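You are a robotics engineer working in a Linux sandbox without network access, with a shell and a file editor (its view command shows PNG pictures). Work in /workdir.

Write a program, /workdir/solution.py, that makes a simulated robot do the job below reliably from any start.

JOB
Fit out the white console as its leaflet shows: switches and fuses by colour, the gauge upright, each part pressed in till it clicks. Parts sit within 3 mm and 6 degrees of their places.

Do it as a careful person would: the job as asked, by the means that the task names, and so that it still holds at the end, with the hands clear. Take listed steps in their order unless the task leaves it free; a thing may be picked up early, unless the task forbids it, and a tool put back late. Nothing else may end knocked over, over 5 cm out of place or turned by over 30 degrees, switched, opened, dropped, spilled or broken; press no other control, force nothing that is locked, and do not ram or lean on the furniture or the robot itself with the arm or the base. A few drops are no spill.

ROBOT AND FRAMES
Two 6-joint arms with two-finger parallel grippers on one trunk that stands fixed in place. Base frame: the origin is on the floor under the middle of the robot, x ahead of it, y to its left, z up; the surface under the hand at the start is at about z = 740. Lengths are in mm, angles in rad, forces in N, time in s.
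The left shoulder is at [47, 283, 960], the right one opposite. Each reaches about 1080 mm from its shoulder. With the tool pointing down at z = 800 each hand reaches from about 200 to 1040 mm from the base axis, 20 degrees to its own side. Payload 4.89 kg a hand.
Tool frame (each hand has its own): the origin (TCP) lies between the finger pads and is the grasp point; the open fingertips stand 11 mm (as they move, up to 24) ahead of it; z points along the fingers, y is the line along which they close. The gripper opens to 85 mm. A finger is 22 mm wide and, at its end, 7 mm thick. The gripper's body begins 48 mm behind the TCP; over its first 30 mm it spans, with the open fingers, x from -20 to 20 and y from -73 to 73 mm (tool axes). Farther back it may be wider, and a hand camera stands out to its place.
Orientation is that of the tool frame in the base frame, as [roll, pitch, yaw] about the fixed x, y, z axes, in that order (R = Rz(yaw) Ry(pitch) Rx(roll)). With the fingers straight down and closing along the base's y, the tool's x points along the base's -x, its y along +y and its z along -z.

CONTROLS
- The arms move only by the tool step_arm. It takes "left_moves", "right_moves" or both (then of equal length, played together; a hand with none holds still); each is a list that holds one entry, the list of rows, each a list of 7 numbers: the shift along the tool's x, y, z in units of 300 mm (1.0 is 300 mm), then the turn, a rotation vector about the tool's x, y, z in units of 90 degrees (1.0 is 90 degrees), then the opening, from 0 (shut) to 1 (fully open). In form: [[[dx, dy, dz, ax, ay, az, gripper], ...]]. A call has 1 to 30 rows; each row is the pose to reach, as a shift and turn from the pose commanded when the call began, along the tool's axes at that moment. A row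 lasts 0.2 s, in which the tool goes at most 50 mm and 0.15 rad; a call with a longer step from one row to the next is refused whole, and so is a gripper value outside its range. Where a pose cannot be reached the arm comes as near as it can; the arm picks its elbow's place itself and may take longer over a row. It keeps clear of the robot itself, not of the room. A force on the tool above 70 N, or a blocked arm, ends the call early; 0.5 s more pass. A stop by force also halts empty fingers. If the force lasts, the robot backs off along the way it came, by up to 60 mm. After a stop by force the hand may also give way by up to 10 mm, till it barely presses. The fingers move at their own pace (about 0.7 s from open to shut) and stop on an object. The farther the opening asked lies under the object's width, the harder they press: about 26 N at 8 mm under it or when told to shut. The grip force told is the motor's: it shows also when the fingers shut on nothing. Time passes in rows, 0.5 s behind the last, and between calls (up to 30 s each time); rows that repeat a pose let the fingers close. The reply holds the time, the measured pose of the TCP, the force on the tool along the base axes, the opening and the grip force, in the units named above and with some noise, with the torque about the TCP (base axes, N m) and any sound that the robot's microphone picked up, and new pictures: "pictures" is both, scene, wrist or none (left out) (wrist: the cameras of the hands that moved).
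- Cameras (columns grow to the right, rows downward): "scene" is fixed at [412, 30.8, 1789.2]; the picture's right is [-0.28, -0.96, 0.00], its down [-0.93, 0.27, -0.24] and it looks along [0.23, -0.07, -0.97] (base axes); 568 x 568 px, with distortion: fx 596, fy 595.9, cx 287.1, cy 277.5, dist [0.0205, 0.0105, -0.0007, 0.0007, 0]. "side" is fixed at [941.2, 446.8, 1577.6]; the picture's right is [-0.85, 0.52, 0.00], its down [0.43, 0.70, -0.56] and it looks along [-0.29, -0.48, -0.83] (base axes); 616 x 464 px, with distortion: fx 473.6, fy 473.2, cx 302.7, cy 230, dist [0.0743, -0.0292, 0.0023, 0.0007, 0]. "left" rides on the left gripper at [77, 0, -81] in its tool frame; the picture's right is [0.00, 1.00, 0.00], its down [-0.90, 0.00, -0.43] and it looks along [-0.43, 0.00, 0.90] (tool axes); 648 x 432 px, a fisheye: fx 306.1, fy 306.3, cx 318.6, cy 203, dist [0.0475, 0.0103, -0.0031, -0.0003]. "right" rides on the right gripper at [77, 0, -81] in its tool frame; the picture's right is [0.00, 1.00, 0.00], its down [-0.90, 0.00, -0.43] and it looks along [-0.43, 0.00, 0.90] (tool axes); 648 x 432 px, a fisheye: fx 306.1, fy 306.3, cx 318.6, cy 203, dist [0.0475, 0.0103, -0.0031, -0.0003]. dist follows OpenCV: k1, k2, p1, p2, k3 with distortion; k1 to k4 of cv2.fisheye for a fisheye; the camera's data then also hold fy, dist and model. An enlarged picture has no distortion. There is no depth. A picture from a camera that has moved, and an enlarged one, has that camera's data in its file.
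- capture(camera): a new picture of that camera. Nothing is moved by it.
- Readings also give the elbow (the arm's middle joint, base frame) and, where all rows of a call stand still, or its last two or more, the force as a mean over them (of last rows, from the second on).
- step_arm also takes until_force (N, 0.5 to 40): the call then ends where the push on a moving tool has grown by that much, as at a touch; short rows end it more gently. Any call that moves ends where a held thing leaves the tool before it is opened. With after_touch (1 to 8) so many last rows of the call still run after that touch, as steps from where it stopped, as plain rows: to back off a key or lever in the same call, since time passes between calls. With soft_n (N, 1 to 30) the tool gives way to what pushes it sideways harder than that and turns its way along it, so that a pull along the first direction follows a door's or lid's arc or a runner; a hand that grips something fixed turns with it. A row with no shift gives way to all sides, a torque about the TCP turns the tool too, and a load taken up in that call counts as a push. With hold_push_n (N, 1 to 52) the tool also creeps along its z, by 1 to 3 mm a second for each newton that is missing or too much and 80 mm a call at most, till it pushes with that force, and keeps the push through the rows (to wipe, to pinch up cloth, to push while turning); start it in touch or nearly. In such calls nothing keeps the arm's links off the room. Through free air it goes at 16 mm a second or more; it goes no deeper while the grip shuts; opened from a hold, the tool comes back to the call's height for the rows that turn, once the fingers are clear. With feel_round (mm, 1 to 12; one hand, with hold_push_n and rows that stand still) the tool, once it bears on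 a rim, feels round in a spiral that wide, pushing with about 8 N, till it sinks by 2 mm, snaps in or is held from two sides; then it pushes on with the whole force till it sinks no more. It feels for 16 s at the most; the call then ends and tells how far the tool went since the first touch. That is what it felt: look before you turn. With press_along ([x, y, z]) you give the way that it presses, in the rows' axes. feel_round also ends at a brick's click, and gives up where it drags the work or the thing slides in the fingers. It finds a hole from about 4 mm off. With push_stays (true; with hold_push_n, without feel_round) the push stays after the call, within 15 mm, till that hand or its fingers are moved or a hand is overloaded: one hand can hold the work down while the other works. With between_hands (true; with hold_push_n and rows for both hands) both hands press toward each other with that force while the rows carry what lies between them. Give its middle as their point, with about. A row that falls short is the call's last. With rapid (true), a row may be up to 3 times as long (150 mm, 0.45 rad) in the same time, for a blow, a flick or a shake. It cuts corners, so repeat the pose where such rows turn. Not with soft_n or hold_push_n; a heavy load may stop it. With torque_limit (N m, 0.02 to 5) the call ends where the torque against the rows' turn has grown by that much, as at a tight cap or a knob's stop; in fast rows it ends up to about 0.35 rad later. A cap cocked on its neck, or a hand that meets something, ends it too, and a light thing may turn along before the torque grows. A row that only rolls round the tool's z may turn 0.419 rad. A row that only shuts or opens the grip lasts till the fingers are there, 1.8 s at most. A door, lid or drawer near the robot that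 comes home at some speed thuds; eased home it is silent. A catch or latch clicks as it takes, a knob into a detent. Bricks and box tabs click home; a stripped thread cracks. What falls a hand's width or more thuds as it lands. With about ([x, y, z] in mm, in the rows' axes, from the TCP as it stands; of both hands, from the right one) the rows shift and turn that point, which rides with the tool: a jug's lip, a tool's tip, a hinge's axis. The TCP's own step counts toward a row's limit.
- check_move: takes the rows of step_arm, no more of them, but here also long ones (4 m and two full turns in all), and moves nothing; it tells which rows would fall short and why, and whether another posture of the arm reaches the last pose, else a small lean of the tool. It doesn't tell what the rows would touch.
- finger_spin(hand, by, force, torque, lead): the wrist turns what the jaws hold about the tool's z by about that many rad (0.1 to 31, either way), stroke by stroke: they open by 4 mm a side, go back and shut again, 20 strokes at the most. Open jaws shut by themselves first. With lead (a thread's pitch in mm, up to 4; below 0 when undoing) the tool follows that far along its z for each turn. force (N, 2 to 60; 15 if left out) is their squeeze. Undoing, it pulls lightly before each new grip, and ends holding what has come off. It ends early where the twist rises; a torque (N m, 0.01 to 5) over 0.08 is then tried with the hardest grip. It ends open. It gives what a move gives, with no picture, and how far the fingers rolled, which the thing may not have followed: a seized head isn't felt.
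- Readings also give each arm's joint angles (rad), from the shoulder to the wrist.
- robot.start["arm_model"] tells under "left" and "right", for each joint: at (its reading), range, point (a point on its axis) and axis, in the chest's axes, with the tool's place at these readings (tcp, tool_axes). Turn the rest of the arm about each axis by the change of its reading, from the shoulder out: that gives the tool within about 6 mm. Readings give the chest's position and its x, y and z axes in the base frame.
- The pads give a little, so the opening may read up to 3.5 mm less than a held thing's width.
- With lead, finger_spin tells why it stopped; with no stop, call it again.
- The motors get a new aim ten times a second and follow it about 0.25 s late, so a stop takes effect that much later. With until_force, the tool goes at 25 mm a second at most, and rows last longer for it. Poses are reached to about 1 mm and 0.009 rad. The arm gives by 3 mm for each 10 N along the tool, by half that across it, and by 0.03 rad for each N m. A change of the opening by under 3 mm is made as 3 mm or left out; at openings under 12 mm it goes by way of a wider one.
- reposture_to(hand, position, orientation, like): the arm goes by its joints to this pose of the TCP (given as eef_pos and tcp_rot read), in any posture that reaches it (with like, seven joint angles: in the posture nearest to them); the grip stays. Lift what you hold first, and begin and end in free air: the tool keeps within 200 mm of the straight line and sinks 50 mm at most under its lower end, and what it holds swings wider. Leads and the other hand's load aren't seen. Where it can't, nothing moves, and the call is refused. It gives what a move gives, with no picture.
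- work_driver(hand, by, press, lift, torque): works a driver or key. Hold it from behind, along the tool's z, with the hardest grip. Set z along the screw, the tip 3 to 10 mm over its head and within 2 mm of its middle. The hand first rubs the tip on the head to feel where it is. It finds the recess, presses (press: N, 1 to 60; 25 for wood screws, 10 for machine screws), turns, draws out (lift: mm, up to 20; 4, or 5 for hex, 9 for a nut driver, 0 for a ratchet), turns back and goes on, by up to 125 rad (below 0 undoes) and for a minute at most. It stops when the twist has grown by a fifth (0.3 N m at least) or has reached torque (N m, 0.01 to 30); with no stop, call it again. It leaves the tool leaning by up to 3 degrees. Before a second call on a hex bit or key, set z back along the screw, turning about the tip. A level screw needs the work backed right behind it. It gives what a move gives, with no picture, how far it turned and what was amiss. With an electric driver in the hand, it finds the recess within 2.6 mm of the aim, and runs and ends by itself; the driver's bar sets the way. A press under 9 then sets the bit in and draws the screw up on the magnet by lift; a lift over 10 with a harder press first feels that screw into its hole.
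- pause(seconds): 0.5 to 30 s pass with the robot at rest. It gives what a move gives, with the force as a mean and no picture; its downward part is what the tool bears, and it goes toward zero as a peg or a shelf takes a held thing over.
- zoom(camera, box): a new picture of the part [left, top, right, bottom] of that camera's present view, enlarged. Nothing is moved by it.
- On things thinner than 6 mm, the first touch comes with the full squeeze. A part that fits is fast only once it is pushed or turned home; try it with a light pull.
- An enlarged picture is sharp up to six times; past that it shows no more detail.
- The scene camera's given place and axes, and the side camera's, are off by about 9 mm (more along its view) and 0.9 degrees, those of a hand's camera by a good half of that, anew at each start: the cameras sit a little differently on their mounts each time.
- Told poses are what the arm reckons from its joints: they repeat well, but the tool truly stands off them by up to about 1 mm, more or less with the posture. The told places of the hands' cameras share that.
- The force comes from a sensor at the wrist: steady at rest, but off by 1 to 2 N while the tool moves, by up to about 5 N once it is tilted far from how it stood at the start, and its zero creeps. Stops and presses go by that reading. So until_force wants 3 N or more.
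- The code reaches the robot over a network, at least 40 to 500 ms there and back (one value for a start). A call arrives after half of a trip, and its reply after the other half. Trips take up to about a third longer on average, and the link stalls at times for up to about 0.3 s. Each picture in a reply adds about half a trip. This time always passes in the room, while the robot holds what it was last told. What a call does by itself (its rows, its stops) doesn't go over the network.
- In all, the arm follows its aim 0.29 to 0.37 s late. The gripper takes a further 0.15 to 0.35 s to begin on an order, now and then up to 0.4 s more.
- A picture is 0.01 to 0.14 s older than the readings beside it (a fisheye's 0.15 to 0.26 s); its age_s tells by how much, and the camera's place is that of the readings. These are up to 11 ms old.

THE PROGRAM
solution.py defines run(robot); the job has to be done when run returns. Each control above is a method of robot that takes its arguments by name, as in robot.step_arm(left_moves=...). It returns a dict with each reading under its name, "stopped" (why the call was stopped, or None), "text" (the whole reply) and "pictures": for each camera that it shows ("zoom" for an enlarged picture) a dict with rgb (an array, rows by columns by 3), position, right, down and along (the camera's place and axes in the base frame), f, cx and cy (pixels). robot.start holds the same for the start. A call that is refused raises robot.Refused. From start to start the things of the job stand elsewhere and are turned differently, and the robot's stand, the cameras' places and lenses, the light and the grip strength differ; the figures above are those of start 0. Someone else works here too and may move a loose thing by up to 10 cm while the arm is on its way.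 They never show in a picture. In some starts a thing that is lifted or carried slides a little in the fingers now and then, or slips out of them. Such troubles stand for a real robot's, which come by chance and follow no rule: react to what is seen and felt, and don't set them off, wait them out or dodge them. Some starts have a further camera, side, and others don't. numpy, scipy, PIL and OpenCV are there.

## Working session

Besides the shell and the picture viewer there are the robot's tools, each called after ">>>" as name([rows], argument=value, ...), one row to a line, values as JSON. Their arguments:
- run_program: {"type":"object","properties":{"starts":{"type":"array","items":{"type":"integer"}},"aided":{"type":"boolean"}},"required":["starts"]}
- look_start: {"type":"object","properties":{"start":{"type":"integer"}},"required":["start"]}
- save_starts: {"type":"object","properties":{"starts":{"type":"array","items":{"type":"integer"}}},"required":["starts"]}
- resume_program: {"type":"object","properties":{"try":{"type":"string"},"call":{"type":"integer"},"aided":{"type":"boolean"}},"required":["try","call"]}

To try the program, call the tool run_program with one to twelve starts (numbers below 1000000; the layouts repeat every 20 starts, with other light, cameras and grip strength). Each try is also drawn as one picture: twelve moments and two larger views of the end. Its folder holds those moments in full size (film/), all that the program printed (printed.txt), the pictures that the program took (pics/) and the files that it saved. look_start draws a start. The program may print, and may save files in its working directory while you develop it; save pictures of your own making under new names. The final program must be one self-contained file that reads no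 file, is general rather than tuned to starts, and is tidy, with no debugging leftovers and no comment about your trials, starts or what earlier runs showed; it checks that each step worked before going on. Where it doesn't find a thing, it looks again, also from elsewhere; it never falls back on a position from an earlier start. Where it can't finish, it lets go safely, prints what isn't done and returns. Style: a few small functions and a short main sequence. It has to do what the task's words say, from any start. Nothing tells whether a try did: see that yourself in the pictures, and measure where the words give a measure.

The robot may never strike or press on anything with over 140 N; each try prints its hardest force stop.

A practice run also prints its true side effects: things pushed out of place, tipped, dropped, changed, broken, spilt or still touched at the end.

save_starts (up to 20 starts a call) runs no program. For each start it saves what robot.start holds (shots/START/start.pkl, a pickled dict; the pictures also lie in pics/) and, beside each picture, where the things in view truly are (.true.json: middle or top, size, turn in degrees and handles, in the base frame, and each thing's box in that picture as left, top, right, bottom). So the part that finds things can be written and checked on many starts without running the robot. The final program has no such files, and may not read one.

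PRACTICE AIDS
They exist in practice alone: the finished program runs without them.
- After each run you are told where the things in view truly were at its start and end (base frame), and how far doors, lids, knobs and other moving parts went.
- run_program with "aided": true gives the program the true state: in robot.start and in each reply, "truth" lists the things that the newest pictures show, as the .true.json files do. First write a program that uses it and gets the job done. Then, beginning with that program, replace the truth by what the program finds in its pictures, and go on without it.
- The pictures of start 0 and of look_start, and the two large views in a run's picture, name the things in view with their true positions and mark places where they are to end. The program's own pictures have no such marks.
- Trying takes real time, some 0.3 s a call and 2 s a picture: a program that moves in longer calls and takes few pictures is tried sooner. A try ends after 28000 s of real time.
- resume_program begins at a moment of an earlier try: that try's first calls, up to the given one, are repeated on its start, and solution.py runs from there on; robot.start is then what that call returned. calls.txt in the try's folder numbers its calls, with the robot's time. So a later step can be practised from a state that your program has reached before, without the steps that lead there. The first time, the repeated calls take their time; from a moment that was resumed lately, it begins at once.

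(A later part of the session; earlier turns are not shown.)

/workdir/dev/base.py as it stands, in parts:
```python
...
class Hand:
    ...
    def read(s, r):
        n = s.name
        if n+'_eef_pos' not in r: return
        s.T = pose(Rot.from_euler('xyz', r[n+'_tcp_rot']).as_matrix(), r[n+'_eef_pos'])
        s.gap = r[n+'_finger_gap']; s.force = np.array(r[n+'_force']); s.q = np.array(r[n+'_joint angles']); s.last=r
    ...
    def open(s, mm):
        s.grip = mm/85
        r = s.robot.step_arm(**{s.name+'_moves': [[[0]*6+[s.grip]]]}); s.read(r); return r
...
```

View /workdir/tmp/a.png

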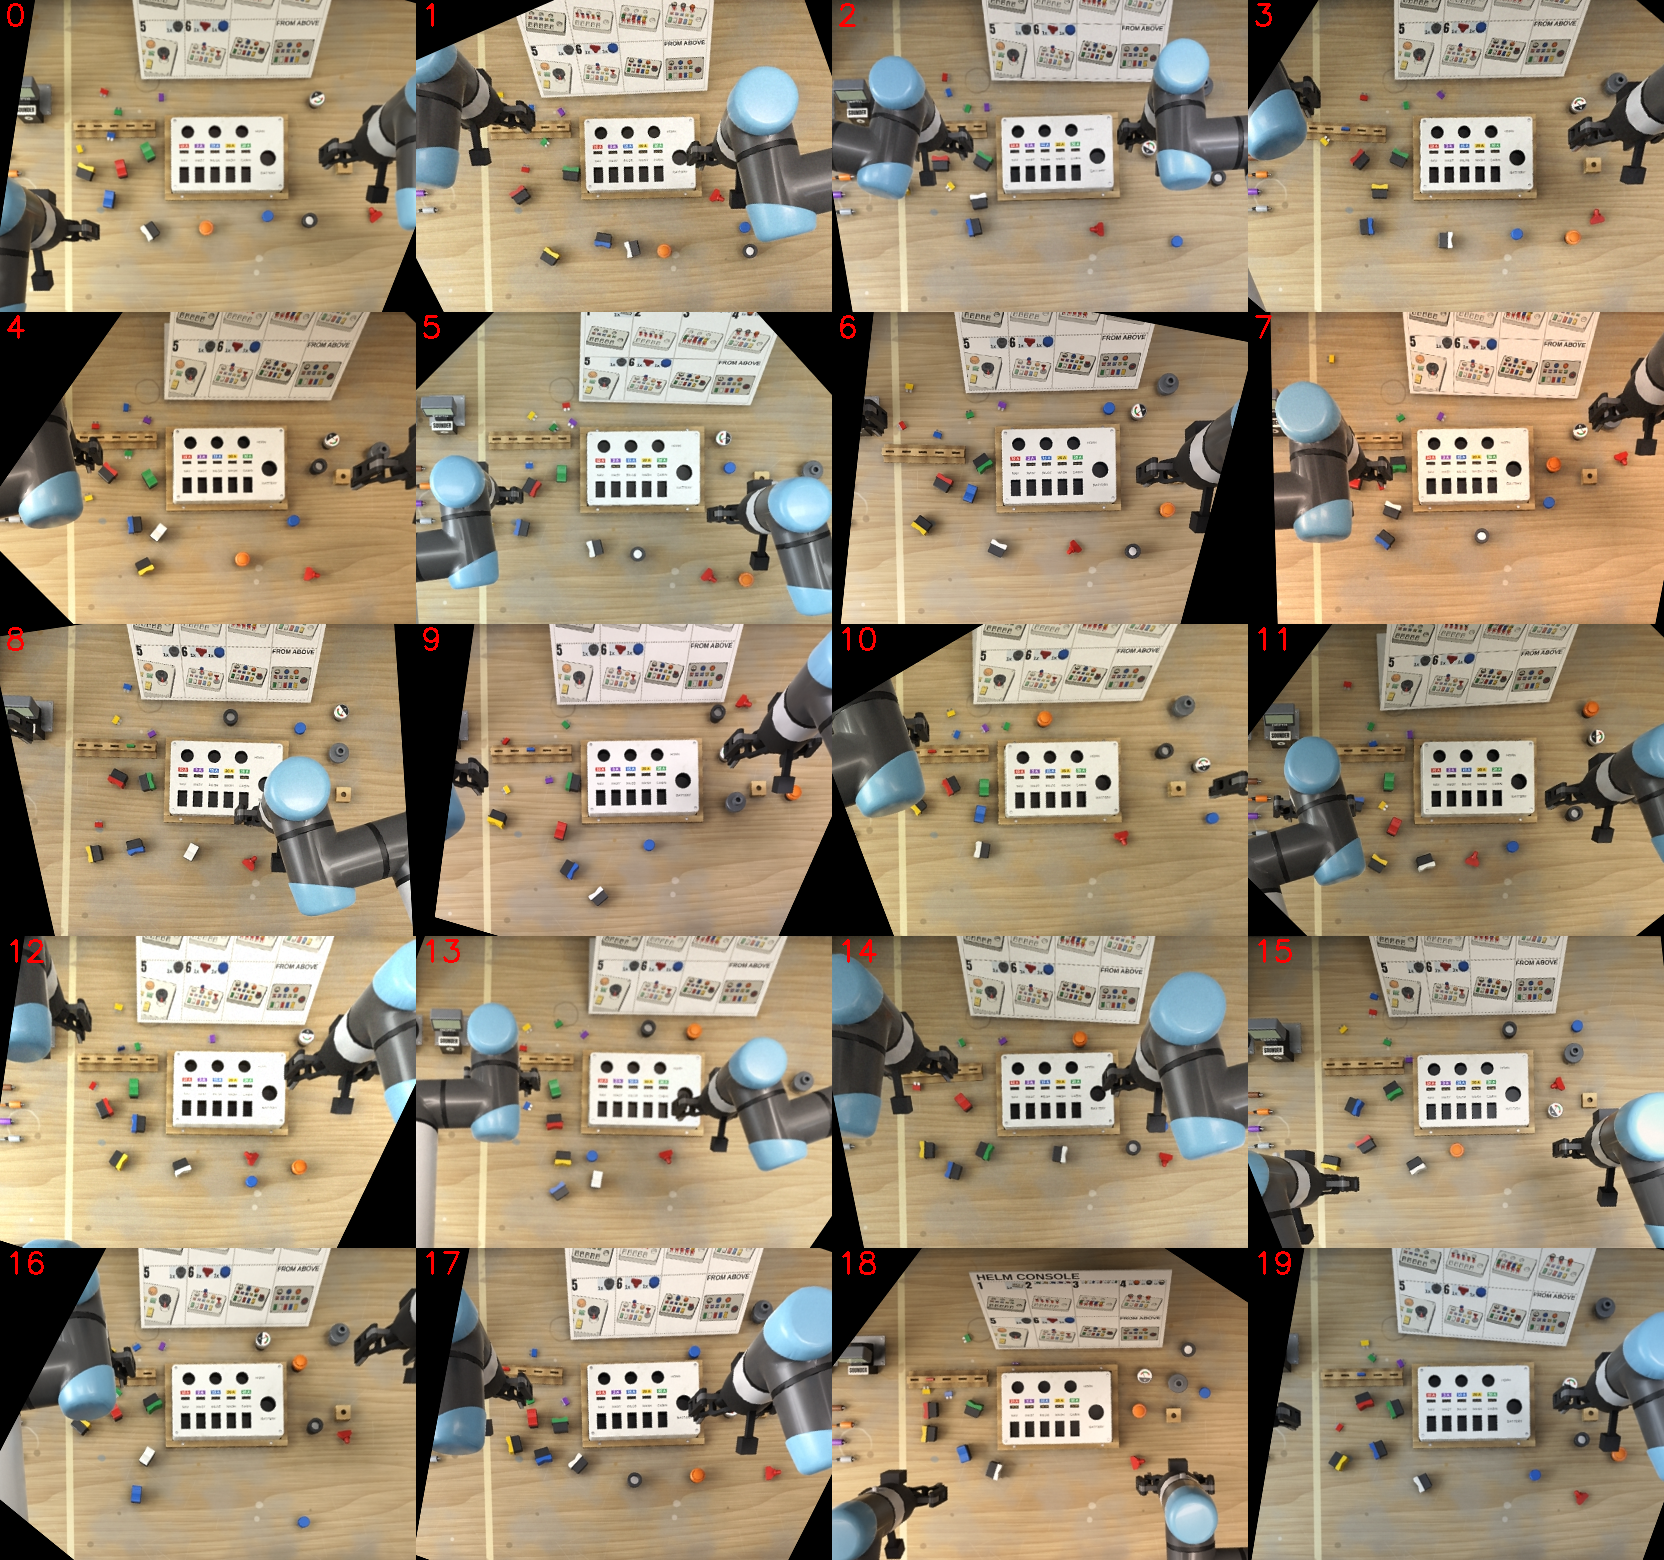

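```bash
cd /workdir; df -h . | tail -1
cat > dev/p1_geo.py <<'E'


# ---------------------------------------------------------------- geometry

def pose(rotation=None, place=(0, 0, 0)):
    T = np.eye(4)
    if rotation is not None:
        T[:3, :3] = rotation
    T[:3, 3] = place
    return T


def shift(x=0.0, y=0.0, z=0.0):
    return pose(None, (x, y, z))


def turn(axis, degrees):
    return pose(Rotation.from_euler(axis, degrees, degrees=True).as_matrix())


def spin(vector):
    return pose(Rotation.from_rotvec(vector).as_matrix())


def twist(x):
    """The pose given by a shift and a rotation vector."""
    return shift(*x[:3]) @ spin(x[3:6])


def untwist(T):
    return np.r_[T[:3, 3], Rotation.from_matrix(T[:3, :3]).as_rotvec()]


def about(point, motion):
    """The motion, with its centre moved to the point."""
    return shift(*point) @ motion @ shift(*-np.asarray(point))


def apply(T, points):
    return np.asarray(points, float) @ T[:3, :3].T + T[:3, 3]


def unit(v):
    return v / (norm(v, axis=-1, keepdims=True) + 1e-12)


def angle(a, b):
    return math.degrees(math.acos(np.clip(unit(np.asarray(a, float)) @ unit(np.asarray(b, float)), -1, 1)))


def swing(a, b):
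    """The rotation vector of the shortest turn from direction a to direction b."""
    return unit(np.cross(a, b)) * math.radians(angle(a, b))


def grid(xs, ys):
    x, y = np.meshgrid(xs, ys)
    return np.stack([x, y, 0 * x], -1)


UP = np.array([0.0, 0.0, 1.0])
DOWN = turn("y", 180)


class Solid:
    """A convex body of one paint."""

    def __init__(self, paint, points):
        hull = ConvexHull(points)
        self.paint = paint
        self.points = hull.points[hull.vertices]
        self.planes = np.unique(hull.equations.round(4), axis=0)

    def entry(self, eye, rays):
        """How far each ray from the eye runs till it meets the body (inf if it misses)."""
        slope = rays @ self.planes[:, :3].T + 1e-12
        t = -(self.planes[:, :3] @ eye + self.planes[:, 3]) / slope
        near = np.where(slope < 0, t, 0).max(1)
        return np.where(near < np.where(slope > 0, t, np.inf).min(1), near, np.inf)


def block(paint, *levels, x=0.0):
    """A body through rectangles given as (width, depth, z)."""
    return Solid(paint, [(x + i * w / 2, j * d / 2, z) for w, d, z in levels for i in (-1, 1) for j in (-1, 1)])


def lathe(paint, *levels):
    """A body through circles given as (diameter, z)."""
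    turns = np.arange(28) * math.pi / 14
    return Solid(paint, [(d / 2 * math.cos(a), d / 2 * math.sin(a), z) for d, z in levels for a in turns])


def prism(paint, width, *outline):
    """A body of that width along x, with an outline given as (y, z)."""
    return Solid(paint, [(i * width / 2, y, z) for y, z in outline for i in (-1, 1)])


def cast(solids, eye, rays):
    """For each ray, the index of the solid that it meets first (-1 for none) and the distance."""
    depth = np.array([s.entry(eye, rays) for s in solids])
    nearest = depth.min(0)
    return np.where(np.isfinite(nearest), depth.argmin(0), -1), nearest
E
cat > dev/p0_head.py <<'E'
"""Fit out the helm console as its leaflet shows."""
import itertools
import math
from dataclasses import dataclass, field

import cv2
import numpy as np
from numpy.linalg import inv, norm
from scipy.spatial import ConvexHull
from scipy.spatial.transform import Rotation
E
cat > tmp/dims.py <<'E'
import sys,pickle
exec(open('dev/p0_head.py').read()+open('dev/p1_geo.py').read())
np.set_printoptions(precision=2, suppress=True, linewidth=200)
CAM = pose(np.array([[0, 1, 0], [-0.9035, 0, -0.4287], [-0.4287, 0, 0.9035]]).T, (77, 0, -81))
X={'right':CAM@twist([0.13,2.5,-.73,-5.83e-3,1.41e-3,-6.88e-3]),'left':CAM@twist([3.17,1.12,-4.25,.74e-3,-5.29e-3,-1.34e-3])}
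L=pickle.load(open('runs/004_start0/log.pkl','rb'))
def fuse(d): return [block('c',(d[0],d[1],d[2]),(d[0],d[1],d[3])),block('c',(d[4],d[5],d[3]),(d[4],d[5],d[6]))]+[block('m',(3,.7,0),(d[7],.8,1.5),(d[7],.8,d[2]),x=s*d[8]) for s in(-1,1)]
def rocker(d): return [block('k',(d[0],d[1],0),(d[2],d[3],d[4]),(d[2],d[3],d[5])),block('k',(d[6],d[7],d[5]),(d[6],d[7],d[8])),prism('c',d[9],(-d[10],d[8]),(0,d[8]),(0,d[11]),(-d[10]+2,d[12]),(-d[10],d[12]-2)),prism('c',d[9],(d[10],d[8]),(0,d[8]),(0,d[11]),(d[10]-2,d[13]),(d[10],d[13]-1.5))]
def rnd(d): return [lathe('k',(d[0],0),(d[1],d[2]),(d[1],d[3])),lathe('c',(d[4],d[3]),(d[4],d[5]),(d[6],d[7]))]
def gauge(d): return rnd(d)+[lathe('w',(d[8],d[7]),(d[8],d[7]+.1))]
def horn(d): return rnd(d)+[lathe('c2',(d[8],d[7]),(d[8],d[9]),(d[10],d[11]))]
def batt(d): return horn(d)+[lathe('w',(d[12],d[11]),(d[12],d[11]+.1))]
def key(d): return [lathe('c',(d[0],0),(d[1],2),(d[1],d[2])),lathe('c2',(d[3],d[2]),(d[3],d[4])),block('c3',(d[5],d[6],d[4]),(d[7],d[6],d[8]),(d[7],d[6],d[9]-1.5),(d[7]-3,d[6],d[9]))]
def lie(c,yaw,R,h): return shift(*c)@turn('z',yaw)@R@shift(0,0,-h)
I=np.eye(4)
M={'yellow fuse':(fuse,[19,4,6.5,16.5,19,5,19,5.2,4.65],lie((761,292,742.3),-159,turn('x',87),9.5)),
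'blue rocker switch':(rocker,[18,34,21,37,4,20,24,42,22,22,20,28,34,31],lie((630,218,757),-99,I,17)),
'white rocker switch':(rocker,[18,34,21,37,4,20,24,42,22,22,20,28,34,31],lie((553,119,752),-56,turn('y',-84),17)),
'volt gauge':(gauge,[26,28,2,20,37,30,35,31,32],shift(870,-290,740)),
'black power outlet':(gauge,[26,28,2,20,35,31,34,32,22],shift(575,-270,740)),
'blue dust cap':(rnd,[18,20,2,8,27,18,24,19.5],shift(588,-170,740)),
'orange horn button':(horn,[26,28,2,20,35,28,32,30,23,33,15,35],shift(558,-19,740)),
'grey battery switch':(batt,[33,35,2,20,48,29,45,31,23,46,21,47,12],shift(794,-454,740)),
'red battery key':(key,[8,10,13,18,17,16,7,34,26,35],lie((594,-433,748),-50,turn('x',109),17.5))}
def proj(l,P):
    C=l['T']@X[l['hand']];p=l['pic'];c=apply(inv(C),P);return c[...,:2]/c[...,2:]*p['f']+(p['cx'],p['cy'])
def raw(fn,d):
    out=[]
    global Solid
    S=Solid
    class R:
        def __init__(s,p,pts): s.points=np.array(pts,float)
    Solid=R; out=[s.points for s in fn(d)]; Solid=S
    return out
rows=[]
for name in sys.argv[1:] or M:
    fn,d0,T0=M[name];V=[l for l in L if l['tag']==name];d0=np.array(d0,float);n=6+len(d0)
    x=np.zeros(n);prior=np.r_[3,3,.3,[.003 if np.allclose(T0[2,2],1) else .05]*2,.1,np.ones(len(d0))*1.5]
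    for R in (22,16,12,9,7,5,5,4,4):
        S=fn(d0+x[6:]);P=raw(fn,d0+x[6:]);T=T0@twist(x[:6]);smp=[];nn=[];dd=[];ww=[]
        for l in V:
            eye=apply(inv(T),(l['T']@X[l['hand']])[:3,3]);s_=[]
            for k,p in enumerate(P):
                u=proj(l,apply(T,p));h=cv2.convexHull(u.astype(np.float32),returnPoints=False)[:,0]
                for a,b in zip(h,np.roll(h,-1)):
                    m=int(norm(u[a]-u[b])/10+.6)
                    for t in (np.arange(m)+.5)/max(m,1):
                        tg=unit(u[b]-u[a]);s_.append((k,a,b,t,tg[1],-tg[0]))
            s_=np.array(s_);pt=np.array([P[int(k)][int(a)]*(1-t)+P[int(k)][int(b)]*t for k,a,b,t,_,_ in s_])
            dist=norm(pt-eye,axis=1);idx,dep=cast(S,eye,unit(pt-eye));ok=dep>dist-.4
            u=proj(l,apply(T,pt));N=s_[:,4:]
            C=l['T']@X[l['hand']];p=l['pic'];q=u+N*3;ry=unit(np.c_[(q-(p['cx'],p['cy']))/p['f'],np.ones(len(q))]@(inv(T)@C)[:3,:3].T)
            idx,_=cast(S,eye,ry);ok&=np.array([i<0 or S[i].paint!=S[int(k)].paint for i,k in zip(idx,s_[:,0])])
            s_,u,N=s_[ok],u[ok],N[ok]
            s=np.arange(-R-2,R+2.1,1);q=(u[:,None]+N[:,None]*s[None,:,None]).astype(np.float32)
            pr=np.sqrt(cv2.remap(cv2.GaussianBlur(p['rgb'],(0,0),1).astype(np.float32),q[...,0],q[...,1],cv2.INTER_LINEAR))
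            g=norm(pr[:,4:]-pr[:,:-4],axis=2)*np.exp(-.5*(s[2:-2]/R)**2);j=g.argmax(1)
            smp.append(s_);nn.append(N);dd.append(s[2:-2][j]);ww.append(np.minimum(g.max(1)/2,1)**2)
        def pix(x):
            P=raw(fn,d0+x[6:]);T=T0@twist(x[:6])
            return [proj(l,apply(T,[P[int(k)][int(a)]*(1-t)+P[int(k)][int(b)]*t for k,a,b,t,_,_ in s_])) for l,s_ in zip(V,smp)]
        u0=np.vstack(pix(x));N=np.vstack(nn);r=np.concatenate(dd);w0=np.concatenate(ww)
        J=np.stack([((np.vstack(pix(x+np.eye(n)[i]*1e-4))-u0)*N).sum(1)/1e-4 for i in range(n)],1);dx=np.zeros(n)
        for _ in range(5):
            w=w0/(1+((r-J@dx)/(R/3))**2)/4
            dx=np.linalg.solve(J.T@(J*w[:,None])+np.diag(1/prior**2),J.T@(w*r)-x/prior**2)
        x+=dx
    T=T0@twist(x[:6]);print(name,T[:3,3],'tilt',angle(T[:3,2],UP),d0+x[6:],np.median(abs(r)))
    ims=[]
    for l,u in zip(V,pix(x)):
        im=l['pic']['rgb'].copy()
        for a in u: cv2.circle(im,(int(a[0]+.5),int(a[1]+.5)),2,(0,255,0),-1)
        c=np.clip(u.mean(0).astype(int),230,418);ims.append(cv2.resize(im[c[1]-230:c[1]+230,c[0]-230:c[0]+230],(330,330),interpolation=cv2.INTER_AREA))
    rows.append(np.hstack(ims))
cv2.imwrite('tmp/a.png',np.vstack(rows[:4])[...,::-1])
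if rows[4:]:cv2.imwrite('tmp/b.png',np.vstack(rows[4:])[...,::-1])
E
time python3 tmp/dims.py
```

```text
/dev/vda        252G  1.7G   80G   3% /
yellow fuse [764.41 283.47 741.29] tilt 89.675935046544 [18.59  3.99  6.64 17.67 18.75  3.09 19.01  5.32  4.59] 1.0
blue rocker switch [629.29 218.63 739.21] tilt 0.34173553804388007 [17.31 34.36 21.38 35.77  3.8  20.52 22.8  41.74 23.4  21.73 19.45 30.99 34.82 34.7 ] 1.0
white rocker switch [562.17 105.16 749.59] tilt 84.41622737880479 [17.98 33.23 20.75 36.3   2.58 19.85 21.38 40.39 22.84 21.79 19.45 30.53 34.2  34.24] 1.0
volt gauge [ 869.49 -289.4   740.27] tilt 0.12603401540304568 [26.56 27.58  2.47 19.02 33.46 30.   34.18 31.22 32.47] 1.0
black power outlet [ 575.   -269.66  740.09] tilt 0.2726671206996185 [25.54 28.11  2.15 20.71 35.82 31.53 34.6  32.18 22.74] 1.0
blue dust cap [ 588.   -170.12  740.2 ] tilt 0.1437339240954329 [17.25 20.32  2.37  7.9  26.88 18.13 24.08 19.42] 1.0
orange horn button [558.4  -19.17 740.08] tilt 0.36549498828859667 [25.6  28.29  2.73 20.05 34.79 28.51 33.1  29.26 22.7  35.64 15.   35.  ] 1.0
grey battery switch [ 793.83 -454.21  740.29] tilt 0.08496912856896283 [33.23 36.17  3.04 21.85 47.86 31.03 45.04 32.43 21.91 46.   22.35 46.26 11.32] 1.0
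red battery key [ 606.42 -422.29  754.34] tilt 109.63943381211259 [ 8.15 10.86 12.81 17.99 16.87 16.65  5.68 33.37 24.13 34.62] 1.0
real	0m6.589s
user	0m6.761s
sys	0m0.367s
```

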